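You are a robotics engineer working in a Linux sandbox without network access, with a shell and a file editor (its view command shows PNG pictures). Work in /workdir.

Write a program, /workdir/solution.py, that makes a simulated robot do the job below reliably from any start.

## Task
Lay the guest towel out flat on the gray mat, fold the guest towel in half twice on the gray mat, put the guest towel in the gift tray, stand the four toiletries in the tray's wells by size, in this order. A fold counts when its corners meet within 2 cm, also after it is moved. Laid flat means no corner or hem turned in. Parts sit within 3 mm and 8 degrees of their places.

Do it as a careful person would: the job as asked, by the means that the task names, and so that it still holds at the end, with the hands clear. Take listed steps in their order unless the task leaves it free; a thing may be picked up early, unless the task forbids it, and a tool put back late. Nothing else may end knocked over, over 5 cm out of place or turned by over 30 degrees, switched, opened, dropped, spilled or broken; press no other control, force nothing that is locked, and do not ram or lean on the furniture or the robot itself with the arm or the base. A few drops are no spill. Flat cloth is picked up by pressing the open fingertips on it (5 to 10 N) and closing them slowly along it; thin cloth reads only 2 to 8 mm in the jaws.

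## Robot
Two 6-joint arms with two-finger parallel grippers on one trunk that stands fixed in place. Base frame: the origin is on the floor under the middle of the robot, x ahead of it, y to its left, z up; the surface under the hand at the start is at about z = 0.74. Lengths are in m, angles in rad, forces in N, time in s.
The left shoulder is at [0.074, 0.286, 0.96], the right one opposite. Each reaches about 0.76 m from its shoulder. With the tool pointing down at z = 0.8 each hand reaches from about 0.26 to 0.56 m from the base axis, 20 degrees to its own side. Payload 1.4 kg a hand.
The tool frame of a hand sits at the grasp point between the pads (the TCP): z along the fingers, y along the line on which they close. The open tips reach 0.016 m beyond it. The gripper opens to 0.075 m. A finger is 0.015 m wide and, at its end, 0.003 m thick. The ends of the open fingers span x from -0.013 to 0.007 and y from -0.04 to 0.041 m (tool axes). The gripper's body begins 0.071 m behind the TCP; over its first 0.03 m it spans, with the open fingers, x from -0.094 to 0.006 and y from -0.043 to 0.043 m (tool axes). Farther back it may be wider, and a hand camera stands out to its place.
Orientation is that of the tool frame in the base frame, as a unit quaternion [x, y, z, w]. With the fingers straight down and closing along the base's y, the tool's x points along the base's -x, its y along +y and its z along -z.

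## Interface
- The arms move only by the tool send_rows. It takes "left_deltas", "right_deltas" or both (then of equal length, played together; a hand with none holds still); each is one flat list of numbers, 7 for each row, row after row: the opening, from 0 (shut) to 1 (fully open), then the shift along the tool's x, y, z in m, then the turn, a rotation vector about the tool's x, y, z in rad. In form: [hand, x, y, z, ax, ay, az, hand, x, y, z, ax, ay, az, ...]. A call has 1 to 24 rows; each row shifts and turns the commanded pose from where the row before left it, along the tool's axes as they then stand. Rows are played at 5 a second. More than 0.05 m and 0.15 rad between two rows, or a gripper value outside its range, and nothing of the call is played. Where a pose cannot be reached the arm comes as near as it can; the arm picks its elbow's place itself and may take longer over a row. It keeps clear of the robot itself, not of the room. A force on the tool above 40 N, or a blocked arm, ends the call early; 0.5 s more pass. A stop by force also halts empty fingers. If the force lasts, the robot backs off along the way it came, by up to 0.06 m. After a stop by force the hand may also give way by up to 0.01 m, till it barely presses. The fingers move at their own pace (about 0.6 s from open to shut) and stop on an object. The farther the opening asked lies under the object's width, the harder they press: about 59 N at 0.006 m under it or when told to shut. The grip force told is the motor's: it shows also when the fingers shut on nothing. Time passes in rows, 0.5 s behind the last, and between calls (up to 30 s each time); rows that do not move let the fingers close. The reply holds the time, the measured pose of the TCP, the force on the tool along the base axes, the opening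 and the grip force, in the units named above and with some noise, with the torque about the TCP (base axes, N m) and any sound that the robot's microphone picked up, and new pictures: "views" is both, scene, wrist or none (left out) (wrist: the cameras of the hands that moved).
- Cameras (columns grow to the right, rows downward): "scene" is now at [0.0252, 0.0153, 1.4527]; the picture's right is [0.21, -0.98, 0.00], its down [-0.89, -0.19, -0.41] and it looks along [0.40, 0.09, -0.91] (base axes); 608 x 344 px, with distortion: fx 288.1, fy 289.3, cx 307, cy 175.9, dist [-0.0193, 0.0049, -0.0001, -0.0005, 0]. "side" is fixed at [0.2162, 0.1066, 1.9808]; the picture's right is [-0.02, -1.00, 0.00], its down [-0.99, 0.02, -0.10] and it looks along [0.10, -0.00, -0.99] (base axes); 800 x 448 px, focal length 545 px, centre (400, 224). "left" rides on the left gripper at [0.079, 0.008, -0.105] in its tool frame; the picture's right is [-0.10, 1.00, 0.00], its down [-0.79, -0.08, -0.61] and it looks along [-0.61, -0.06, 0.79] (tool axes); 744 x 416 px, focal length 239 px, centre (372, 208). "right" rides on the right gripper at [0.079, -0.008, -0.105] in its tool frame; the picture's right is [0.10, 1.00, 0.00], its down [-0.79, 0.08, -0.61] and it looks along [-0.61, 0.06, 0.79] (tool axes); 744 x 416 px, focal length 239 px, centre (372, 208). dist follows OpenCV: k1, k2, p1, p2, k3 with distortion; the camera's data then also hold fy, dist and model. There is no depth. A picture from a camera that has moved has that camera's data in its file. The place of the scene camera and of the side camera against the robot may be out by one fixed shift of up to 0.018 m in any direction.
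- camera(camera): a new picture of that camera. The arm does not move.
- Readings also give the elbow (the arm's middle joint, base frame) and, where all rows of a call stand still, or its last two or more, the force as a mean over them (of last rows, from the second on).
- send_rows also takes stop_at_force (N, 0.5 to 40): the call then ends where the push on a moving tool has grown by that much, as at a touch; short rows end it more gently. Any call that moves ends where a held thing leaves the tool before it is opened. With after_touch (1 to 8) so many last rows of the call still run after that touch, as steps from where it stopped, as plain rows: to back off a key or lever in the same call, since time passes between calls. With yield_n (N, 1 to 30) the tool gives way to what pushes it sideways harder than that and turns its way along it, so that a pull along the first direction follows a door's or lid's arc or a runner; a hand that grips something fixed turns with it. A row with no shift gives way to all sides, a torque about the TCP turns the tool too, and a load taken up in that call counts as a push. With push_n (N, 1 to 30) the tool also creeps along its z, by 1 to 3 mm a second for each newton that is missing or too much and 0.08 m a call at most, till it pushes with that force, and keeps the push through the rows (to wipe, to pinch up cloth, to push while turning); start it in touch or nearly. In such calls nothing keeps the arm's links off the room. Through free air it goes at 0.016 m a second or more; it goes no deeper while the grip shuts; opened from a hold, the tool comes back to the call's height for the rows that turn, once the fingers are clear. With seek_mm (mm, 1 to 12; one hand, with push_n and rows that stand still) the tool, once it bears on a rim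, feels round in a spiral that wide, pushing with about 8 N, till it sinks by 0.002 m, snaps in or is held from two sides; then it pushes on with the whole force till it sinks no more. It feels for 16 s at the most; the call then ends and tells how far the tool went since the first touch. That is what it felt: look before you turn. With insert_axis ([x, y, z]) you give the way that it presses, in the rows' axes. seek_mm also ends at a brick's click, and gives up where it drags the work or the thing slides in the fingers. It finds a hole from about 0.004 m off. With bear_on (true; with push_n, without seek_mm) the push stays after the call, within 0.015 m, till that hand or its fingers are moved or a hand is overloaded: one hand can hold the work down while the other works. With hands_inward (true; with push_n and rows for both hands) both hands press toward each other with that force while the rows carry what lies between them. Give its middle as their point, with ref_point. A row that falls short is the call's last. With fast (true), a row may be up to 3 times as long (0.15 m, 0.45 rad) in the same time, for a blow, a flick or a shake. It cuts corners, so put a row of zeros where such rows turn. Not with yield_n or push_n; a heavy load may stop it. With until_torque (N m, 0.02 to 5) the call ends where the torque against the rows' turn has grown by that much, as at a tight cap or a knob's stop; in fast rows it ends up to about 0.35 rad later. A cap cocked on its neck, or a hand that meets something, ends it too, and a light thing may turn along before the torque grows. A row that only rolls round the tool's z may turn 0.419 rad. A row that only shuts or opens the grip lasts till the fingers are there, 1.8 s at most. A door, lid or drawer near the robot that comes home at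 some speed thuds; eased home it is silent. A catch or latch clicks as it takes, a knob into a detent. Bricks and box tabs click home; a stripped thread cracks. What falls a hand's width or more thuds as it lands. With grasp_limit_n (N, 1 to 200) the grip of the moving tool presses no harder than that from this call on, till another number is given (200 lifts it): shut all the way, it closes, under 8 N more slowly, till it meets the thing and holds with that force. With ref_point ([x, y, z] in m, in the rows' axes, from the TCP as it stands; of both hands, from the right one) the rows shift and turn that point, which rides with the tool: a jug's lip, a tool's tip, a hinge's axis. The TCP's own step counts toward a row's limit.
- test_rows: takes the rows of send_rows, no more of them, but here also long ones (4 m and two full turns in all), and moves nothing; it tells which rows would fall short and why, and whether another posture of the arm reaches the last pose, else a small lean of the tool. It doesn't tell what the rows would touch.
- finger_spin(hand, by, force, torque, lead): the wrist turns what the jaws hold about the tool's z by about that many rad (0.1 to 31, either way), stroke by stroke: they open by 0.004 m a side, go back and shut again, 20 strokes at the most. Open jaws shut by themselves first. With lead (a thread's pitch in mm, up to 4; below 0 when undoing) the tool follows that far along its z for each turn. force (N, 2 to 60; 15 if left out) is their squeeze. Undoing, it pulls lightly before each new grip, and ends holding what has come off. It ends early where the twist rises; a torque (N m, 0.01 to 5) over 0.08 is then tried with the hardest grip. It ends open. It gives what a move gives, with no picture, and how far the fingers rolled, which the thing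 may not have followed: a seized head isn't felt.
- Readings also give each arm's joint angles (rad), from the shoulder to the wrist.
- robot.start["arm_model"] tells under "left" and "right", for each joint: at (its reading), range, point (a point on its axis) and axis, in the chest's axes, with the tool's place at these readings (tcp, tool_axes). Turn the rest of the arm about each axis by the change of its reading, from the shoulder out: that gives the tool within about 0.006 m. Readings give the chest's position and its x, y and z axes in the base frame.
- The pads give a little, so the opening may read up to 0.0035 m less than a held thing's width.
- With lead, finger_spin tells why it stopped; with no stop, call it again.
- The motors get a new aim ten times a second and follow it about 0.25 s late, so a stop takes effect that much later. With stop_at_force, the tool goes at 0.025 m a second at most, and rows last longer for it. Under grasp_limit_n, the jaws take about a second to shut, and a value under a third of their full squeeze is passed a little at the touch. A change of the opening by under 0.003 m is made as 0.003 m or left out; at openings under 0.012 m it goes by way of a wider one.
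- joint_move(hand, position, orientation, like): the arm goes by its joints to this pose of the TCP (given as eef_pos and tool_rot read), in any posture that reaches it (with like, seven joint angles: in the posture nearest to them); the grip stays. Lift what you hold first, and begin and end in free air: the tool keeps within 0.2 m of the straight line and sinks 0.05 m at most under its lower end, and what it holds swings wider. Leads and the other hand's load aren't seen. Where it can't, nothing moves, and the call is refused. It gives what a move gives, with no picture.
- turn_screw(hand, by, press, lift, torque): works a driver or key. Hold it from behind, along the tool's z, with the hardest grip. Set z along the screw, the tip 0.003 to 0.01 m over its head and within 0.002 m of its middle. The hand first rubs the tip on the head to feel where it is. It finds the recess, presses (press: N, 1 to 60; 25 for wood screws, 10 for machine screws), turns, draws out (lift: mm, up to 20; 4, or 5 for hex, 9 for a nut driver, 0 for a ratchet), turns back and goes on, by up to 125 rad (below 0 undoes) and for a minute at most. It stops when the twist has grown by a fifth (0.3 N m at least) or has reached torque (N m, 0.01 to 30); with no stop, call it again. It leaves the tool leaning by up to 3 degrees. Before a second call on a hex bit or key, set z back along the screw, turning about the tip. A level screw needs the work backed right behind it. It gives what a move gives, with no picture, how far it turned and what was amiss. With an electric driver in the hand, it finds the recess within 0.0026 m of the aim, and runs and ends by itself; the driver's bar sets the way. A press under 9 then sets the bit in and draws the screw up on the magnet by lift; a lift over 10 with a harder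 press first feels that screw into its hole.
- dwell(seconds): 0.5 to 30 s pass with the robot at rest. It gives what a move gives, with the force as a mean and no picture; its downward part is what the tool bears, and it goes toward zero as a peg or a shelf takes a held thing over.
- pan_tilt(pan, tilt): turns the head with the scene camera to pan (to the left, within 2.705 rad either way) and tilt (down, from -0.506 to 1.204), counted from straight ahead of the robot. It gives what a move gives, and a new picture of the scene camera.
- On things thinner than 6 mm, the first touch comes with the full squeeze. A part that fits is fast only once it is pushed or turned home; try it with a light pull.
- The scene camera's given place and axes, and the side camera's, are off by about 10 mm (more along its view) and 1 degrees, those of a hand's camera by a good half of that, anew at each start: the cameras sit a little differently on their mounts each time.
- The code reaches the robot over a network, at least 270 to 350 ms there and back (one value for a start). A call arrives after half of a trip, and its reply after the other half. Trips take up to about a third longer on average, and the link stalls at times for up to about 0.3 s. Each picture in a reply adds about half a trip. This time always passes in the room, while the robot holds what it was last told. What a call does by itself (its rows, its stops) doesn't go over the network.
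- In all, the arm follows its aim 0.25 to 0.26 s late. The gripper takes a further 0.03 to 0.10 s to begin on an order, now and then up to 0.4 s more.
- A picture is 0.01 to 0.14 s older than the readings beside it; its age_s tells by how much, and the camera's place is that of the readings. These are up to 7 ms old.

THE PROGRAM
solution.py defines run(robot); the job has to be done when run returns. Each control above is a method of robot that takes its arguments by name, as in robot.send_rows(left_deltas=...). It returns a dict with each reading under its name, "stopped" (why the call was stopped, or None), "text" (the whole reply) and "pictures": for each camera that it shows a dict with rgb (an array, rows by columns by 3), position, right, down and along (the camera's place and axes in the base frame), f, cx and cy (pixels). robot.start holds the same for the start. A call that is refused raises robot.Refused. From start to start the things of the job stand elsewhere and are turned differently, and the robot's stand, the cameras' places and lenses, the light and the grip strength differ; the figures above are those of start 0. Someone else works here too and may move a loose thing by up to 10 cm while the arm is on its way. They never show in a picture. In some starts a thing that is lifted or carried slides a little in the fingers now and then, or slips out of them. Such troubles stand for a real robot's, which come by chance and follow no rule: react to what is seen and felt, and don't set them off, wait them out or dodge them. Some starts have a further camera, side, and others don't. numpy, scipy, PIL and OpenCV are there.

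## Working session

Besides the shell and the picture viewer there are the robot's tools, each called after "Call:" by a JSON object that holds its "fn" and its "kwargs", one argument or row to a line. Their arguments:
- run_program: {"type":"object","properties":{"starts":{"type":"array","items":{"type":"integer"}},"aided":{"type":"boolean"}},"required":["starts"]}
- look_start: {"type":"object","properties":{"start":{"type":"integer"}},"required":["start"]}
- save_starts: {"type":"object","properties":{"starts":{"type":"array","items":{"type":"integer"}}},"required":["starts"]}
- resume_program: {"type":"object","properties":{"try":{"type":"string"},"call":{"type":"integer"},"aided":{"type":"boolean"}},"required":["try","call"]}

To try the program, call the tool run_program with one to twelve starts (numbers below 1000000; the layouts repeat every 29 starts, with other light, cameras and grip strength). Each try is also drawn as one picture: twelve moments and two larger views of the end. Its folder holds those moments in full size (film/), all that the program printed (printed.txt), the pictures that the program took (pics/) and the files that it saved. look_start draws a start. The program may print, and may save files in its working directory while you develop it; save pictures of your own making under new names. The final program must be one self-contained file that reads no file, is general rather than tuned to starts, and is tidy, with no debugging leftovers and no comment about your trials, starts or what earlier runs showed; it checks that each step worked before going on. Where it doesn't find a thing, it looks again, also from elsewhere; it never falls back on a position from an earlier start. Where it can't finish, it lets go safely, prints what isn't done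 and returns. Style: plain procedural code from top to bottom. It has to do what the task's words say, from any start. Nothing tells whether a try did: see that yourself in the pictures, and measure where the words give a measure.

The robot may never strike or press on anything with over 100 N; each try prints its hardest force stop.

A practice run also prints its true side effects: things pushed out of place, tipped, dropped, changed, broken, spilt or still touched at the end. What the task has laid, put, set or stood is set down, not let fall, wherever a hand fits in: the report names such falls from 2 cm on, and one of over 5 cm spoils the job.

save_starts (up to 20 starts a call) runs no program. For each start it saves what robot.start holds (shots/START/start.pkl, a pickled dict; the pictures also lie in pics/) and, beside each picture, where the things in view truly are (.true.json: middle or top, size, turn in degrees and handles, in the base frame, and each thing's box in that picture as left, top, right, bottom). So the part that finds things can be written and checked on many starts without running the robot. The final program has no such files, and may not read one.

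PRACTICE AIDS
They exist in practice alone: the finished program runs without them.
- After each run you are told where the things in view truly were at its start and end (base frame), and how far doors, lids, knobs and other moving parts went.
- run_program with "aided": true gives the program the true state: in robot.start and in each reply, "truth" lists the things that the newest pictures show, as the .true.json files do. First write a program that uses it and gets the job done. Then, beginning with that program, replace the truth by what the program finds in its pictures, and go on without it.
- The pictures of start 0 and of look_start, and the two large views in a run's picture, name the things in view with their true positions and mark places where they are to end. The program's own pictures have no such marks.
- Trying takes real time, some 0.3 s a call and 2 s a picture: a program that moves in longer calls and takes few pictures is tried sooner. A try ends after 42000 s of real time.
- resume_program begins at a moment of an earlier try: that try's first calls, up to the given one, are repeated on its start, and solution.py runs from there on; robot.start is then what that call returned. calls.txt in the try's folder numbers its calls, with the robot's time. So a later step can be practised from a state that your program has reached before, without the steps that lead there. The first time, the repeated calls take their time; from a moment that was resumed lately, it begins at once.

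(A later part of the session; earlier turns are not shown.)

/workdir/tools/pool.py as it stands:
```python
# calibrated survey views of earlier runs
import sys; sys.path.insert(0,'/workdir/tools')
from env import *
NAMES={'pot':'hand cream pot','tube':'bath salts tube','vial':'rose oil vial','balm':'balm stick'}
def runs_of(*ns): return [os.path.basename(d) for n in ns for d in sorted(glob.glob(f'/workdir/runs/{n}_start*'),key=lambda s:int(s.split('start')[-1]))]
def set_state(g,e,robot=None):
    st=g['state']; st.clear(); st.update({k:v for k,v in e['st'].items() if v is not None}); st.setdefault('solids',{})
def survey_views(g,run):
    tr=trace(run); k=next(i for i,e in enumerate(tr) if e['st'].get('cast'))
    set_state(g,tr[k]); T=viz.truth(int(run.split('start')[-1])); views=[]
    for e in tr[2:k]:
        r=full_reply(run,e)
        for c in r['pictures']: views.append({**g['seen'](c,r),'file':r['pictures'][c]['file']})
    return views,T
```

```bash
cd /workdir; cat src/c_see.py src/d_survey.py
```

```text
# ---------------------------------------------------------------- cameras

LIGHT, WARM, TRAY = range(3)
FINGER = np.array([[0.007, 0, 0.016], [-0.007, 0, 0.016], [0.007, 0.003, 0.016], [-0.007, 0.003, 0.016],
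                   [0.003, 0.009, -0.007], [0.014, 0, -0.066], [0.01, 0.024, -0.066],
                   [-0.06, 0, -0.058], [-0.05, 0.024, -0.066]])
NEAR_TIP = np.array([0.007, 0.0, 0.015])


def picture(name, reply=None):
    """A picture with its camera's data, as the robot tells them."""
    reply = reply or state["reply"]
    shown = reply["pictures"][name]
    view = dict(name=name, rgb=shown["rgb"], dist=shown.get("dist"),
                f=np.array([shown["f"], shown.get("fy", shown["f"])]), c=np.array([shown["cx"], shown["cy"]]) - 0.5)
    p, R = np.array(shown["position"], float), np.column_stack([shown["right"], shown["down"], shown["along"]])
    if name in HANDS:
        tool_p, tool_R = view["reading"] = reading(name, reply)
        view.update(lines=joint_lines(name, tool_p, tool_R), jaw=reply[name + "_grip_width"])
        p, R = tool_R.T @ (p - tool_p), tool_R.T @ R
    view["told"] = p, R
    return placed(view)


def placed(view, error=None):
    """The picture with its camera put where it really is."""
    name, (p, R) = view["name"], view["told"]
    if name not in HANDS:
        error = state["head"] if error is None else error
        return {**view, "p": p + error[3:], "R": turn(error[:3]) @ R}
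    error = state["error"][name] if error is None else error
    tool_p, tool_R = true_pose(name, *view["reading"], error, view["lines"])
    askew = turn(error[10:])
    p = NEAR_TIP + askew @ (p + state["mount"][name] - NEAR_TIP)
    return {**view, "p": tool_p + tool_R @ p, "R": tool_R @ askew @ R, "tool": (tool_p, tool_R)}


def nudged(view, change):
    """The picture with its camera, and its hand, turned about the camera and shifted."""
    askew = turn(change[:3])
    moved = {**view, "p": view["p"] + change[3:], "R": askew @ view["R"]}
    if "tool" in view:
        moved["tool"] = moved["p"] + askew @ (view["tool"][0] - view["p"]), askew @ view["tool"][1]
    return moved


def look(name):
    """A new picture, with its colours worked out."""
    state["reply"] = {**state["reply"], **state["robot"].camera(camera=name)}
    return seen(name)


def seen(name, reply=None):
    return with_colours(picture(name, reply))


def distort(view, xy):
    if view["dist"] is None:
        return xy
    k1, k2, p1, p2, k3 = view["dist"]
    x, y = xy[..., 0], xy[..., 1]
    r = np.minimum(x * x + y * y, 4.0)
    gain = 1 + r * (k1 + r * (k2 + r * k3))
    return np.stack([x * gain + 2 * p1 * x * y + p2 * (r + 2 * x * x),
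                     y * gain + 2 * p2 * x * y + p1 * (r + 2 * y * y)], -1)


def project(view, points):
    local = (np.asarray(points) - view["p"]) @ view["R"]
    return distort(view, local[..., :2] / np.maximum(local[..., 2:], 1e-3)) * view["f"] + view["c"]


def rays(view, pixels):
    shown = (np.asarray(pixels, float) - view["c"]) / view["f"]
    xy = shown
    for _ in range(4):
        xy = xy + shown - distort(view, xy)
    return np.concatenate([xy, np.ones_like(xy[..., :1])], -1) @ view["R"].T


def on_level(view, pixels, z):
    d = rays(view, pixels)
    return view["p"] + d * (z - view["p"][2]) / np.minimum(d[..., 2:], -1e-3)


def sample(image, pixels, outside=0.0):
    """The image's values at these pixels (any leading shape)."""
    return ndimage.map_coordinates(image, [pixels[..., 1], pixels[..., 0]], output=np.float32, order=1, cval=outside)


def covered(view, points):
    """The pixels that the hull of these points covers."""
    mask = np.zeros(view["rgb"].shape[:2], np.uint8)
    pixels = np.round(np.clip(project(view, points), -5000, 5000)).astype(np.int32)
    cv2.fillConvexPoly(mask, cv2.convexHull(pixels.reshape(-1, 2)), 1)
    return mask > 0


def grown(mask, pixels):
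    disc = cv2.getStructuringElement(cv2.MORPH_ELLIPSE, (2 * abs(pixels) + 1,) * 2)
    return (cv2.dilate if pixels > 0 else cv2.erode)(mask.astype(np.uint8), disc) > 0


def finger_points(jaw, side):
    return (FINGER + [0, jaw / 2, 0]) * [1, side, 1]


def ramp(value, low, high):
    return np.clip((value - low) / (high - low), 0, 1)


def with_colours(view):
    """Add lightness, red and yellow tint (zero on the mat), and what the camera's own hand hides."""
    level = np.log(cv2.GaussianBlur(view["rgb"].astype(np.float32), (0, 0), 0.7) + 6)
    light, red, yellow = level.mean(2), level[..., 0] - level[..., 1], level[..., 1] - level[..., 2]
    gray = (np.hypot(red, yellow) < 0.17) & (light >= np.median(light))
    guess = (np.median(red[gray]), np.median(yellow[gray])) if gray.any() else (0.0, 0.0)
    cast = state["cast"].get(view["name"], guess)
    red, yellow = red - cast[0], yellow - cast[1]
    hidden = np.zeros(light.shape, bool)
    if view["name"] in HANDS:
        p, R = view["tool"]
        body = np.array([[0.006, y, z] for y in (-0.05, 0.05) for z in (-0.058, -0.11)])
        for part in (finger_points(view["jaw"], 1), finger_points(view["jaw"], -1), body):
            hidden |= covered(view, p + part @ R.T)
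        hidden = grown(hidden, 4)
    brown = ramp(red, 0.06, 0.16) * ramp(1.1 * red - yellow, -0.02, 0.06) * ramp(yellow, -0.02, 0.04)
    maps = [light, 1.5 * np.clip(yellow, 0, 0.6), cv2.GaussianBlur(brown, (0, 0), 0.7)]
    return {**view, "light": light, "red": red, "yellow": yellow, "cast": cast, "hidden": hidden, "maps": maps}


def fingertip_pixels(rgb):
    value = cv2.GaussianBlur(rgb.astype(np.float32), (0, 0), 0.7).max(2)
    tips = []
    for x0, x1 in ((255, 365), (380, 490)):
        part = value[130:260, x0:x1]
        dark, light = np.percentile(part, [8, 80])
        labels, _ = ndimage.label(part < dark + min(0.45 * (light - dark), 35))
        foot = labels[-1][labels[-1] > 0]
        if not len(foot):
            return None
        ys, xs = np.nonzero(labels == np.bincount(foot).argmax())
        if ys.min() < 4:
            return None
        x = xs[ys <= ys.min() + 2].mean()
        line = ys.min() + np.linspace(-4, 4, 81)
        column = ndimage.map_coordinates(part, [line, np.full(81, x)], order=1)
        tips.append((x + x0, line[np.argmax(column < (column[0] + column[-1]) / 2)] + 130))
    return np.array(tips)


def mount_error(view):
    """How far a hand camera sits off its told place, as the open fingertips show it, or None."""
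    pixels = fingertip_pixels(view["rgb"])
    if pixels is None:
        return None
    p, R = view["told"]
    d = rays({**view, "R": R}, pixels)
    span = np.array([0.0, view["jaw"] + 0.0032, 0.0])
    depth = np.linalg.lstsq(np.column_stack([-d[0], d[1]]), span, rcond=None)[0]
    error = NEAR_TIP - p - depth @ d / 2
    return error if length(depth[1] * d[1] - depth[0] * d[0] - span) < 0.002 and length(error) < 0.035 else None


# ---------------------------------------------------------------- fitting outlines

def edge(points, tangents, falling, channel, shown=True):
    """Points of an outline; the picture's channel falls across it toward `falling`."""
    rows = np.zeros((len(points), 11))
    rows[:, :3], rows[:, 3:6], rows[:, 6:9], rows[:, 9], rows[:, 10] = points, tangents, falling, channel, shown
    return rows


def straight_edge(a, b, falling, channel, shown=True, count=24):
    return edge(a + np.outer(np.linspace(0.03, 0.97, count), b - a), unit(b - a), falling, channel, shown)


def find_edges(view, rows, window):
    """Look across an outline for the picture's edges: pixels, normals, offsets, trust and whether in view."""
    pixels = project(view, rows[:, :3])
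    normals = unit(left_of(project(view, rows[:, :3] + 1e-3 * rows[:, 3:6]) - pixels))
    normals *= np.sign(((project(view, rows[:, :3] + 1e-3 * rows[:, 6:9]) - pixels) * normals).sum(1))[:, None]
    along = np.arange(-window - 3, window + 3.1, 0.5)
    track = pixels[:, None] + normals[:, None] * along[:, None]
    blocked = sample(view["hidden"], track, 1.0) > 0
    profile = np.zeros(blocked.shape, np.float32)
    for channel in np.unique(rows[:, 9]).astype(int):
        profile[rows[:, 9] == channel] = sample(view["maps"][channel], track[rows[:, 9] == channel])
    blur = 1.5 + window / 8
    fall = -2.5 * blur * ndimage.gaussian_filter1d(profile, blur, axis=1, order=1)
    fall[ndimage.maximum_filter1d(blocked, int(5 * blur), axis=1)] = 0
    score = np.minimum(fall, 0.5 + 0.1 * fall) * np.exp(-0.7 * (along / window) ** 2)
    score[(fall < np.roll(fall, 1, 1)) | (fall < np.roll(fall, -1, 1))] = -1
    best = np.argmax(score[:, 4:-4], 1) + 4
    before, peak, after = (fall[np.arange(len(rows)), best + k] for k in (-1, 0, 1))
    offsets = along[best] + np.clip(0.25 * (before - after) / np.minimum(before - 2 * peak + after, -1e-6), -1, 1)
    in_view = rows[:, 10] * ~blocked[:, len(along) // 2] * ((rows[:, :3] - view["p"]) @ view["R"][:, 2] > 0.03)
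    return pixels, normals, offsets, ramp(peak, 0.08, 0.3) * in_view, in_view


def fit_outlines(sights, x, spread, windows, centre=None):
    """Fit parameters to pictures. A sight is (outline, indices it depends on); outline(x) gives (view, edge rows).

    Returns the parameters, and for each sight how many points are in view and how many lie on an edge."""
    x = np.array(x, float)
    centre = x.copy() if centre is None else centre
    for window in windows:
        slopes, offsets, trust, counts = [], [], [], []
        for outline, used in sights:
            view, rows = outline(x)
            pixels, normals, offset, weight, in_view = find_edges(view, rows, window)
            slope = np.zeros((len(rows), len(x)))
            for k in used:
                near_view, near_rows = outline(x + 1e-5 * (np.arange(len(x)) == k))
                slope[:, k] = ((project(near_view, near_rows[:, :3]) - pixels) * normals).sum(1) / 1e-5
            slopes.append(slope * (weight > 0)[:, None])
            offsets.append(offset)
            trust.append(weight)
            counts.append((in_view.sum(), (weight * (np.abs(offset) < 1.5)).sum()))
        J, offset, weight = np.vstack(slopes), np.concatenate(offsets), np.concatenate(trust)
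        prior = np.diag((max(window / 2, 1.5) / np.asarray(spread)) ** 2)
        change = np.zeros(len(x))
        for scale in (1.0, 0.6, 0.4, 0.3):
            w = weight / (1 + ((offset - J @ change) / (scale * window)) ** 2) ** 2
            change = np.linalg.solve(J.T @ (J * w[:, None]) + prior, J.T @ (w * offset) - prior @ (x - centre))
        x += change
    return x, np.array(counts)


# ---------------------------------------------------------------- the table

MAT, MAT_TOP = np.array([0.2, 0.45]), 0.7413
PARK = {"left": (np.array([0.09, 0.55, 0.98]), tool_axes(1.4)), "right": (np.array([0.26, -0.48, 0.98]), tool_axes(-0.4))}
TOUR = {"left": [(0.40, 0.30, 0.98, 0.0, 0.45), (0.33, 0.10, 0.94, -1.6, 0.0), (0.25, 0.50, 0.92, -0.6, 0.0),
                 (0.38, 0.46, 0.94, 1.8, 0.25)],
        "right": [(0.36, -0.33, 0.98, 0.0, 0.45), (0.33, -0.28, 0.94, 1.4, 0.0), (0.26, 0.04, 0.93, 0.2, 0.2),
                  (0.38, 0.10, 0.94, 2.2, 0.55)]}
ARM_SPREAD = np.array([0.012, 0.012, 0.012, 0.06, 0.05, 0.06, 0.03, 0.004, 0.007, 0.005, 0.01, 0.01, 0.01])
PLAY = np.array([0.005] * 3 + [0.001] * 3)
HEAD_SPREAD = np.array([0.015] * 3 + [0.015] * 3)


def plan_grid(cell, low=(0.0, -0.6), high=(0.9, 1.0)):
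    return np.stack(np.meshgrid(np.arange(low[0], high[0], cell), np.arange(low[1], high[1], cell), indexing="ij"), -1)


def in_frame(points, pose):
    """Points in the frame of something that lies at pose (x, y, heading)."""
    d = np.asarray(points)[..., :2] - pose[:2]
    return np.stack([d @ ray(pose[2]), d @ left_of(ray(pose[2]))], -1)


def from_frame(points, pose):
    points = np.asarray(points, float)
    return pose[:2] + points[..., :1] * ray(pose[2]) + points[..., 1:2] * left_of(ray(pose[2]))


def box_distance(local, half):
    d = np.abs(local) - half
    return length(np.maximum(d, 0)) + np.minimum(d.max(-1), 0)


def best_match(layers, grid, pattern, size, angles):
    """The pose at which a pattern (weights for each layer, by place in its own frame) fits best, and its score."""
    cell = grid[1, 0, 0] - grid[0, 0, 0]
    span = np.arange(-int(size / cell), int(size / cell) + 1) * cell
    local = np.stack(np.meshgrid(span, span, indexing="ij"), -1)
    best = -np.inf, None
    for angle in angles:
        weights = pattern(in_frame(local, np.array([0.0, 0.0, angle])))
        score = sum(cv2.filter2D(layer, -1, w.astype(np.float32), borderType=cv2.BORDER_CONSTANT)
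                    for layer, w in zip(layers, weights))
        if score.max() > best[0]:
            best = score.max(), np.append(grid[np.unravel_index(score.argmax(), score.shape)], angle)
    return best[1], best[0]


def share(mask):
    return mask / max(mask.sum(), 1)


def find_mat(view):
    grid = plan_grid(0.008)
    wood = sample(ramp(view["yellow"], 0.15, 0.3), project(view, at(grid, TABLE)))

    def pattern(local):
        d = box_distance(local, MAT)
        return [share((d > 0) & (d < 0.024)) - 0.5 * share((d < 0) & (d > -0.024)) - 2 * share(d < 0)]
    pose, score = best_match([wood], grid, pattern, 0.55, np.radians(np.arange(-20, 21, 2)))
    return pose if score > 0.25 else None


def rectangle_edges(pose, half, z, channel, inward, count=24):
    corners = at(from_frame(half * np.array([[1, 1], [-1, 1], [-1, -1], [1, -1]]), pose), z)
    return np.vstack([straight_edge(a, b, at(left_of(unit(b - a)), 0.0) * inward, channel, count=count)
                      for a, b in zip(corners, np.roll(corners, -1, 0))])


def calibrate(views, mat):
    """Fit the mat's place and the errors of both arms and of all cameras to the mat's edges."""
    slots = {"scene": np.arange(3, 9), "left": np.arange(9, 22), "right": np.arange(22, 35)}
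    home = {h: reading(h, state["robot"].start) for h in HANDS}
    home_lines = {h: joint_lines(h, *home[h]) for h in HANDS}

    def error_of(name, x):
        error = x[slots[name]]
        if name in HANDS:
            error[7:10] += home[name][0] + error[7:10] - true_pose(name, *home[name], error, home_lines[name])[0]
        return error

    def sights(with_tray):
        found = []
        for k, view in enumerate(views):
            own = 38 + 6 * k + np.arange(6)
            used = np.concatenate([np.arange(3), slots[view["name"]], own, [35, 36, 37]])
            bright = np.percentile(view["light"][view["yellow"] >= np.percentile(view["yellow"], 85)], 75)
            shaded = view["hidden"] | (view["light"] < bright - 0.6) | (view["maps"][TRAY] > 0.7)

            def posed(x, view=view, own=own):
                return nudged(placed(view, error_of(view["name"], x)), x[own] * (view["name"] in HANDS))
            found.append((lambda x, posed=posed, shaded=shaded: (
                {**posed(x), "hidden": shaded}, rectangle_edges(x[:3], MAT, MAT_TOP, WARM, 1, 50)), used))
            if with_tray:
                found.append((lambda x, posed=posed, eye=posed(x)["p"]: (posed(x), tray_edges(x[35:38], eye)[::2]), used))
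        return found
    spread = np.concatenate([[0.03] * 3, HEAD_SPREAD, ARM_SPREAD, ARM_SPREAD, [0.03] * 3, *[PLAY] * len(views)])
    x = np.append(mat, np.zeros(len(spread) - 3))
    centre = x.copy()
    x, counts = fit_outlines(sights(False), x, spread, (40, 28, 18, 11, 7, 4))
    state["mat"] = x[:3]
    tray = find_tray(placed(views[0], error_of("scene", x)))
    if tray is not None:
        x[35:38] = centre[35:38] = tray
        x = fit_outlines(sights(True), x, spread, (5, 4, 3), centre)[0]
    state['slack']=x[38:].reshape(-1,6); state['caltray']=x[35:38]
    names = np.array([view["name"] for view in views])
    if any(counts[names == name, 1].sum() < 0.3 * counts[names == name, 0].sum() for name in slots):
        return False
    state.update(mat=x[:3], head=error_of("scene", x), error={h: error_of(h, x) for h in HANDS})
    state["aim"] = {h: true_pose(h, *state["sent"][h]) for h in HANDS}
    state["counts"] = counts
    for name in slots:
        tints = []
        for view in (placed(view) for view in views if view["name"] == name):
            pixels = project(view, at(from_frame(plan_grid(0.02, -MAT + 0.03, MAT - 0.03), x[:3]), TABLE))
            free = (sample(view["hidden"], pixels, 1.0) == 0) & (sample(view["light"], pixels) > 4.3)
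            tint = np.column_stack([sample(view["red"], pixels[free]), sample(view["yellow"], pixels[free])])
            tints.append(tint[length(tint) < 0.15] + view["cast"])
        if len(np.vstack(tints)) > 20:
            state["cast"][name] = tuple(np.median(np.vstack(tints), 0))
    return True


def survey():
    """Show the mat to all cameras, and learn from its edges how arms and cameras really stand."""
    state["robot"].pan_tilt(pan=0.3, tilt=1.1)
    replies = []
    for stops in zip(*TOUR.values()):
        paths = {h: [step(stop[:3], tool_axes(stop[3], stop[4], bearing(h, stop)), JAW), step()]
                 for h, stop in zip(TOUR, stops)}
        if not move(paths, speed=0.1, views="wrist"):
            return False
        replies.append(state["reply"])
    move({h: [step(*PARK[h])] for h in HANDS}, speed=0.1)
    scene = look("scene")
    views = [scene]
    for hand in HANDS:
        lightest = np.max([reply["pictures"][hand]["rgb"] for reply in replies], 0)
        error = mount_error({**picture(hand, replies[0]), "rgb": lightest})
        if error is None:
            return False
        state["mount"][hand] = error
        views += [seen(hand, reply) for reply in replies]
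    mat = find_mat(scene)
    return mat is not None and calibrate(views, mat)
```

```bash
cd /workdir; cat src/e_tray.py src/j_things.py src/dev.py; cat tmp/t5.py; cat tools/build.sh
```

```text
# ---------------------------------------------------------------- the tray

TRAY_HALF = np.array([0.127, 0.12])
BOARD_HALF = np.array([0.165, 0.135])
WALL, BOARD_TOP, FLOOR, STRIP_TOP, RIM = 0.005, 0.75, 0.7565, 0.769, 0.774
STRIP, WELL_LINE, COMPARTMENT = 0.0507, 0.0862, np.array([-0.036, 0.0])
WELLS = {"pot": (0.0818, 0.026), "vial": (0.0199, 0.0153), "tube": (-0.0381, 0.0193), "balm": (-0.092, 0.0113)}


def tray_edges(pose, seen_from, rough=False):
    """The tray's outline; its frame's x runs from the towel's compartment to the wells."""
    local = in_frame(seen_from, pose)
    rows = []
    for n in np.array([[1.0, 0, 0], [-1, 0, 0], [0, 1, 0], [0, -1, 0]]):
        t = at(left_of(n), 0.0)
        out, half = np.abs(n[:2]) @ TRAY_HALF, np.abs(t[:2]) @ TRAY_HALF
        beyond = local @ n[:2] - out
        a, b = n * out - t * half, n * out + t * half
        if rough:
            z = BOARD_TOP if beyond > 0 else RIM
            rows.append(straight_edge(a + UP * z, b + UP * z, n, TRAY))
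            continue
        rows.append(straight_edge(a + UP * RIM, b + UP * RIM, n, LIGHT if beyond > 0 else TRAY, not 0 < beyond < 0.03))
        a, b = n * (out - WALL) - t * (half - WALL), n * (out - WALL) + t * (half - WALL)
        a[0], b[0] = min(a[0], STRIP), min(b[0], STRIP)
        shown = local @ n[:2] < a @ n - 0.03
        rows.append(straight_edge(at(a, STRIP_TOP if n[0] > 0 else RIM), at(b, STRIP_TOP if n[0] > 0 else RIM), -n, LIGHT, shown))
        rows.append(straight_edge(at(a, FLOOR), at(b, FLOOR), n, LIGHT, shown))
    for along, radius in () if rough else WELLS.values():
        centre = np.array([WELL_LINE, along])
        n = at(ray(heading(centre - local) + np.linspace(-1.1, 1.1, 14)), 0.0)
        slant = length(centre - local) / (seen_from[2] - RIM)
        rows.append(edge(at(centre, STRIP_TOP) + n * radius, at(left_of(n), 0.0), -n, LIGHT, slant > 0.2))
        rows.append(edge(at(centre, FLOOR) + n * radius, at(left_of(n), 0.0), n, LIGHT, 0.2 < slant < 80 * radius)[3:-3])
    rows = np.vstack(rows)
    rows[:, :9] = (rows[:, :9].reshape(-1, 3) @ turn(UP * pose[2]).T).reshape(-1, 9)
    rows[:, :2] += pose[:2]
    return rows


def tray_solids(pose):
    """The tray as boxes that the hands keep clear of."""
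    (u, v), wall = TRAY_HALF, WALL / 2
    boxes = [((0, 0), (u, v), FLOOR), (((u + STRIP) / 2, 0), ((u - STRIP) / 2, v), STRIP_TOP)]
    for sign in (1, -1):
        boxes += [((sign * (u - wall), 0), (wall, v), RIM), ((0, sign * (v - wall)), (u, wall), RIM)]
    return {f"tray {k}": (np.append(from_frame(middle, pose), pose[2]), np.array(half), 0.0, top)
            for k, (middle, half, top) in enumerate(boxes)}


def fit_tray(view, pose, windows=(4, 3, 2), spread=(0.02, 0.02, 0.1)):
    pose, counts = fit_outlines([(lambda x: (view, tray_edges(x, view["p"])), range(3))], pose, spread, windows)
    return pose, counts[0]


def find_tray(view):
    grid = plan_grid(0.006, (0.1, -0.5), (0.85, 0.8))
    brown = sample(view["maps"][TRAY], project(view, at(grid, RIM - 0.005)))
    brown *= box_distance(in_frame(grid, state["mat"]), MAT) < 0.12

    def pattern(local):
        d = box_distance(local, TRAY_HALF)
        return [0.5 * share(d < 0) + 0.5 * share((d < 0) & (d > -0.02)) - share((d > 0) & (d < 0.02))]
    rough, score = best_match([brown], grid, pattern, 0.2, np.radians(np.arange(0, 90, 3)))
    if score < 0.4:
        return None
    fits = [fit_tray(view, rough + [0, 0, k * np.pi / 2], (6, 4, 3, 2)) for k in range(4)]
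    pose, counts = max(fits, key=lambda fit: fit[1][1] / max(fit[1][0], 1))
    state['tray_scores']=[round(f[1][1]/f[1][0],2) for f in fits]
    return pose if counts[1] > 0.3 * counts[0] else None


def find_board(view, tray):
    """The dark board that tray and toiletries stand on; the robot's plate may hide its near side."""
    grid = plan_grid(0.005, (0.0, -0.5), (0.85, 0.8))
    light = sample(view["light"], project(view, at(grid, BOARD_TOP)))
    off_mat = box_distance(in_frame(grid, state["mat"]), MAT)
    dark = ramp(np.percentile(light[off_mat < 0], 75) - light, 0.3, 0.55) - 0.5
    dark *= (box_distance(in_frame(grid, tray), TRAY_HALF) > 0.012) & (off_mat < 0.02) & (grid[..., 0] > 0.2)

    def pattern(local):
        d = box_distance(local, BOARD_HALF)
        return [share((d < 0) & (d > -0.03)) + share(d < 0) - share((d > 0) & (d < 0.015))]
    pose, score = best_match([dark.astype(np.float32)], grid, pattern, 0.24, state["mat"][2] + np.radians(np.arange(-15, 16, 3)))
    clear = {**view, "hidden": view["maps"][TRAY] > 0.5}
    sight = (lambda x: (clear, rectangle_edges(x, BOARD_HALF, BOARD_TOP, LIGHT, 1, 40)), range(3))
    return fit_outlines([sight], pose, (0.02, 0.02, 0.05), (6, 4, 3))[0] if score > 0.1 else None


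# ---------------------------------------------------------------- seeing the toiletries

# the body's radius and length; the cap's radius and lower end; the whole height; how deep the fingertips reach down
TOILETRIES = {"pot": (0.0253, 0.035, 0.0255, 0.035, 0.046, 0.022), "tube": (0.0185, 0.049, 0.0175, 0.0515, 0.058, 0.028),
              "vial": (0.0142, 0.043, 0.011, 0.0525, 0.0705, 0.04), "balm": (0.0108, 0.044, 0.011, 0.045, 0.065, 0.03)}


def own_colour(view, name):
    """How much each pixel looks like this toiletry's telling colour: gold, teal, dark red or pink."""
    red, yellow = view["red"], view["yellow"]
    if name == "pot":
        return ramp(yellow - red, 0.2, 0.42)
    if name == "tube":
        return ramp(-red, 0.06, 0.18)
    reddish = ramp(red - yellow, 0.18, 0.42) * ramp(red + 0.5 * yellow, 0.08, 0.24)
    return reddish * ramp(red, 0.75, 0.55) if name == "balm" else reddish


def upright(axis):
    """Axes whose z is this axis."""
    return Rotation.align_vectors([axis], [UP])[0].as_matrix()


def thing_outline(name, eye):
    """Points and tangents of the edges that a toiletry shows to an eye, all in its own frame."""
    radius, shoulder, cap, neck, height, _ = TOILETRIES[name]
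    parts, points, tangents = ((radius, 0.0, shoulder), (cap, neck, height)), [], []
    for r, z in ((radius, 0.0), (cap, neck), (cap, height)):
        out = ray(np.arange(0, 2 * np.pi, 0.002 / r))
        points.append(at(out * r, z))
        tangents.append(at(left_of(out), 0.0))
    for r, low, high in parts:
        heights = np.arange(low + 0.001, high, 0.002)
        for side in ray(heading(eye) + np.array([1, -1]) * np.arccos(min(r / length(eye[:2]), 1))):
            points.append(at(np.tile(side * r, (len(heights), 1)), heights))
            tangents.append(np.tile(UP, (len(heights), 1)))
    points, tangents = np.vstack(points), np.vstack(tangents)
    sight = points[:, None] + unit(eye - points)[:, None] * np.arange(1, 40)[:, None] * 0.0015
    hidden = sum((length(sight[..., :2]) < r - 0.0003) & (sight[..., 2] > low) & (sight[..., 2] < high) for r, low, high in parts)
    return points[~hidden.any(1)], tangents[~hidden.any(1)]


def grain(layers, faint):
    """The edges in layers of a picture as two maps: the cosine and the sine of twice their direction."""
    dx, dy = (np.dstack([cv2.Sobel(layer, cv2.CV_32F, *order) / 8 for layer in layers]) for order in ((1, 0), (0, 1)))
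    strength = length(np.dstack([dx, dy])) + 1e-6
    ridge = (strength / cv2.dilate(strength, np.ones((5, 5), np.uint8))) ** 2
    return np.dstack([(dy ** 2 - dx ** 2).sum(2), -2 * (dx * dy).sum(2)]) * (ridge / strength / np.hypot(strength, faint))[..., None]


def fit_thing(view, name, foot, axes, spread):
    """A toiletry's foot and axes as a picture tells, and how well its outline then lies on edges.

    The spread is that of its middle along its own axes, and of its tilts about the first two."""
    edges = grain([view["light"], 2 * view["red"], 2 * view["yellow"]], 0.04)
    edges += 0.6 * grain([cv2.GaussianBlur(own_colour(view, name), (0, 0), 0.8)], 0.15)
    half, chance = UP * TOILETRIES[name][4] / 2, np.random.default_rng(0)
    mean, shape = np.zeros(5), np.diag(spread) * 1.3
    for count, blur in zip([5000, 2000] + [400] * 8, np.geomspace(2.0, 0.6, 10)):
        tried = mean + chance.normal(size=(count, 5)) @ shape.T * (np.arange(count) > 0)[:, None]
        turned = axes @ Rotation.from_rotvec(tried[:, 2:] @ np.eye(3, k=-1)).as_matrix()
        feet = foot + (tried[:, :3] + half) @ axes.T - turned @ half
        points, tangents = thing_outline(name, (view["p"] - feet[0]) @ turned[0])
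        pixels = project(view, feet[:, None] + points @ turned.transpose(0, 2, 1))
        run = project(view, feet[0] + (points + tangents * 1e-3) @ turned[0].T) - pixels[0]
        twice = ray(2 * np.arctan2(run[:, 1], run[:, 0])) * length(run)[:, None] / length(run).sum()
        soft = cv2.GaussianBlur(edges, (0, 0), blur) * np.hypot(blur, 1)
        agrees = sum(sample(soft[..., k], pixels) @ twice[:, k] for k in range(2))
        best = tried[np.argsort(0.012 * ((tried / spread) ** 2).sum(1) - agrees)[:30]]
        mean, shape = best[:5].mean(0), np.linalg.cholesky(1.3 * np.cov(best.T) + 0.05 * shape @ shape.T)
    return feet[0], turned[0], agrees[0]


def ground(xy):
    """The height of what a toiletry would rest on at this place."""
    return max([MAT_TOP] + [top for name, (pose, half, _, top) in state["solids"].items()
                            if name not in TOILETRIES and box_distance(in_frame(xy, pose), half) < 0])


def thing_pixels(view, name, foot, axes):
    """The pixels that show a toiletry's body, and those that show its cap."""
    radius, _, top_radius, neck, height, _ = TOILETRIES[name]
    ring = ray(np.arange(16) * np.pi / 8)
    body, cap = (covered(view, foot + np.vstack([at(ring * r, a), at(ring * r, b)]) @ axes.T)
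                 for r, a, b in ((radius, 0.0, neck), (top_radius, neck, height)))
    return (body & ~cap, cap) if (view["p"] - foot) @ axes[:, 2] > neck else (body, cap & ~body)


def find_thing(view, name, middle, size):
    """The foot and axes of a toiletry that stands or lies around a place, or None."""
    radius, height = TOILETRIES[name][::4]
    own = (own_colour(view, name) * ~view["hidden"]).astype(np.float32)
    grid = plan_grid(0.004, middle - size, middle + size)
    blobs = ndimage.gaussian_filter(sample(own, project(view, at(grid, RIM))), 2)
    peaks = (blobs == ndimage.maximum_filter(blobs, 11)) & (blobs > 0.05)
    best = 0.4, None
    for spot in grid[peaks][np.argsort(-blobs[peaks])[:3]]:
        pixel = project(view, at(spot, RIM))
        reach = int(0.06 * view["f"][0] / max((at(spot, RIM) - view["p"]) @ view["R"][:, 2], 0.08))

        def patch(image, times):
            return cv2.getRectSubPix(image.astype(np.float32), (2 * times * reach + 1,) * 2, tuple(np.round(pixel)))
        layers = [patch(image, 2) for image in (own, own, view["light"])]
        for axis in (UP, *at(ray(np.arange(24) * np.pi / 12), 0.0)):
            axes, level = upright(axis), ground(spot) + (height / 2 if axis[2] else radius)
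            centre = on_level(view, np.round(pixel), level)
            body, cap = (patch(part, 1) > 0.5 for part in thing_pixels(view, name, centre - axis * height / 2, axes))
            coloured = {"pot": cap, "balm": body | cap}.get(name, body)
            contrast = (share(cap) - share(body)) * min(cap.sum(), body.sum(), 1)
            inside, around, shade = (cv2.filter2D(layer, -1, weights.astype(np.float32))[reach:-reach, reach:-reach]
                                     for layer, weights in zip(layers, (coloured, grown(body | cap, reach // 3), contrast)))
            fits = inside / (0.3 * coloured.sum() + 0.7 * around + 1)
            score = fits * (1 + 0.4 * np.clip(shade, -1, 1)) * (1 + 0.15 * axis[2])
            if score.max() > best[0]:
                shift = np.array(np.unravel_index(score.argmax(), score.shape))[::-1] - reach
                best = score.max(), (on_level(view, np.round(pixel) + shift, level) - axis * height / 2, axes)
    state['score']=best[0]
    return best[1]


def note_thing(name, foot, axes):
    """Keep a toiletry's pose, and the room that it takes."""
    radius, height = TOILETRIES[name][::4]
    axis = axes[:, 2]
    middle, flat = foot + axis * height / 2, length(axis[:2])
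    state["things"][name] = foot, axes
    state["solids"][name] = (np.append(middle[:2], heading(axis)), np.array([height / 2 * flat, 0.0]), radius,
                             middle[2] + height / 2 * abs(axis[2]) + radius * flat)


def without_things(view, names):
    """The picture with these toiletries blanked out."""
    parts = [part for name in names for part in thing_pixels(view, name, *state["things"][name])]
    return {**view, "hidden": view["hidden"] | grown(np.any(parts, 0), 2)} if parts else view

# ---- DEV
import os, pickle, time as _time
np.set_printoptions(precision=4,suppress=True,linewidth=200)
def startno(): return int(os.getcwd().split('start')[-1].split('_')[0])
def log(*a):
    with open('log.txt','a') as f: print(f"[{state['reply']['time_s']:.0f}]" if state else '',*a,file=f)
class Spy:
    def __init__(s,robot):
        os.makedirs('pics',exist_ok=True); s.r=robot; s.start=robot.start; s.Refused=robot.Refused; s.seen=set(os.listdir('pics')); s.n=0; s.t0=_time.time(); s.truth=robot.start.get('truth'); s.known={}; s.note(s.truth)
        s.rec('start',{},robot.start,sorted(f for f in s.seen if f.endswith('png')))
    def note(s,t):
        for th in (t if isinstance(t,list) else t['things']) if t else []:
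            if 'centre' in th: s.known[th['name']]=th
    def rec(s,name,kw,r,files):
        d={k:v for k,v in r.items() if k!='pictures'}
        d['pictures']={c:{k:v for k,v in p.items() if k!='rgb'} for c,p in (r.get('pictures') or {}).items()}
        with open('trace.pkl','ab') as f: pickle.dump(dict(n=s.n,call=name,kw=kw,reply=d,files=files,real=_time.time()-s.t0,aim=dict(state.get('aim',{})),mount=dict(state.get('mount',{})),st={k:state.get(k) for k in ('error','head','cast','mat','mount','tray','solids','things')}),f)
    def __getattr__(s,name):
        fn=getattr(s.r,name)
        def call(**kw):
            r=fn(**kw); s.n+=1
            now=set(os.listdir('pics')); files=sorted(f for f in now-s.seen if f.endswith('png')); s.seen=now
            s.rec(name,kw,r,files)
            if r.get('truth'): s.truth=r['truth']; s.note(s.truth)
            hs=[h for h in HANDS if h+'_deltas' in kw]
            with open('log.txt','a') as f:
                print(f"  #{s.n} t={r.get('time_s')} real={_time.time()-s.t0:.0f} {name}",{k:(len(v)//7 if 'deltas' in k else v) for k,v in kw.items()},
                  *[f"{h[0]} {r[h+'_eef_pos']} F{r[h+'_ft_force']} w{r[h+'_grip_width']} g{r[h+'_finger_force']}" for h in hs if h+'_eef_pos' in r],(r.get('stopped') or '')[:90],['NOTE '+l[:170] for l in r['text'].split('\n') if 'out of reach' in l or 'leant' in l or 'sound' in l or 'thud' in l] or '',files,file=f)
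            return r
        return call
def true_thing(name): return state['robot'].known.get(name)
def tw(tag=''):
    T=true_thing('guest towel')
    if T is None: log(tag,'no towel'); return state.get('T')
    c=np.array(T['own_corners']); state['T']=c
    log(tag,'TOWEL',c.tolist(),'open',T['lies_open'],'top',T['top_z'],'edges',np.round(np.linalg.norm(c-np.roll(c,-1,0),axis=1),3),'diag',np.round(np.linalg.norm(c[:2]-c[2:],axis=1),3))
    return c
def truth_solids():
    t,b=true_thing('gift tray'),true_thing('black prep board')
    if t: state['tray']=np.array([*t['centre'][:2],np.radians(t['yaw'])]); state['solids'].update(tray_solids(state['tray']))
    state['solids']['board']=(np.array([*b['centre'][:2],np.radians(b['yaw']+90)]) if b else state['mat']+[-0.01,-0.28,0],BOARD_HALF,0,BOARD_TOP)
    for k in ['hand cream pot','bath salts tube','rose oil vial','balm stick']:
        t=true_thing(k)
        if t: state['solids'][k]=(np.array([*t['centre'][:2],0]),np.zeros(2),max(t['size'][:2])/2,t['foot_top_z'][1])
def next_job():
    import json,fcntl
    with open('/workdir/tmp/queue.json','r+') as f:
        fcntl.flock(f,fcntl.LOCK_EX); q=json.load(f); job=q.pop(0); f.seek(0); f.truncate(); json.dump(q,f)
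    return job
def restore(run):
    t=state['reply']['time_s']; tr=[]
    with open(f'/workdir/runs/{run}/trace.pkl','rb') as f:
        while True:
            try: tr.append(pickle.load(f))
            except EOFError: break
    k=min(range(len(tr)-1),key=lambda k:abs((tr[k]['reply'].get('time_s') or -9)-t))
    state.update({a:b for a,b in tr[k+1]['st'].items() if b is not None}); state['aim']=tr[k+1]['aim']
    state['sent']={h:reading_for(h,*state['aim'][h]) for h in HANDS}
    state['jaw']={h:(0.0 if grip_width(h)<0.015 else min(grip_width(h),JAW)) for h in HANDS}
    for e in tr[:k+1]: state['robot'].note(e['reply'].get('truth'))
    log('restored',run,tr[k]['n'],t,tr[k]['reply']['time_s'])
def play(legs,**k):
    return move({h:[l[h] for l in legs] for h in legs[0]},**k)
NAMES={'pot':'hand cream pot','tube':'bath salts tube','vial':'rose oil vial','balm':'balm stick'}
def off_truth(name,foot,axes):
    t=true_thing(NAMES[name])
    return 'no truth' if t is None else f"off {np.round((foot+axes[:,2]*TOILETRIES[name][4]/2-t['centre'])*1000,1)} tilt {np.degrees(np.arccos(min(axes[2,2],1))):.0f}/{t['tilt']}"
def truth_in_well(name):
    t,y=true_thing(NAMES[name]),true_thing('gift tray')
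    if t is None or y is None: return 'no truth'
    return f"TRUE {np.round((t['centre'][:2]-from_frame([WELL_LINE,WELLS[name][0]],np.array([*y['centre'][:2],np.radians(y['yaw'])])))*1000,1)} z {t['foot_top_z'][0]} tilt {t['tilt']}"
import sys,time; sys.path.insert(0,'/workdir/tools')
from pool import *
g={}; load_src('a_base','b_move','c_see','d_survey','e_tray','f_hand','g_towel','j_things','k_wells',g=g); globals().update({k:v for k,v in g.items() if not k.startswith('__')})
for n in range(29):
    T=viz.truth(n); state.clear(); state.update(solids={'towel':None},things={},mat=np.array([*T['gray mat_top']['top'][:2],np.radians(T['gray mat_top']['yaw']+90)]))
    t=T['gift tray']; note_tray(np.array([*t['centre'][:2],np.radians(t['yaw'])])); b=T['black prep board']
    state['solids']['board']=(np.array([*b['centre'][:2],np.radians(b['yaw']+90)]),BOARD_HALF,0,BOARD_TOP)
    for k,nm in NAMES.items():
        t=T[nm]; a=np.array([0,-np.sin(np.radians(t['tilt'])),np.cos(np.radians(t['tilt']))]); note_thing(k,t['centre']-a*TOILETRIES[k][1]/2,upright(a))
    s=f'{n:2d}'; t0=time.time()
    for k in TOILETRIES:
        if state['things'][k][1][2,2]<0.5:
            (c,h,l),spot=free_spot(k); s+=f' | UP {c:.1f} {h[0]} {l:.1f} {spot.round(2)}'; note_thing(k,spot,np.eye(3))
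        c,h,l=plan_move(k,well(k)); sp=best_spin(h,k,*state['things'][k],l,0.02),best_spin(h,k,well(k),np.eye(3),l,0.012)
        s+=f' | {k} {h[0]} {l:+.1f} {wrap(sp[0][0]):+.1f}:{sp[0][1]:.1f} {wrap(sp[1][0]):+.1f}:{sp[1][1]:.1f}'; note_thing(k,well(k),np.eye(3))
    print(s,'%.0fs'%(time.time()-t0))
#!/bin/bash
cd /workdir; cat $(for n in "$@"; do echo src/$n.py; done) > solution.py; python -m py_compile solution.py && wc -l solution.py
```

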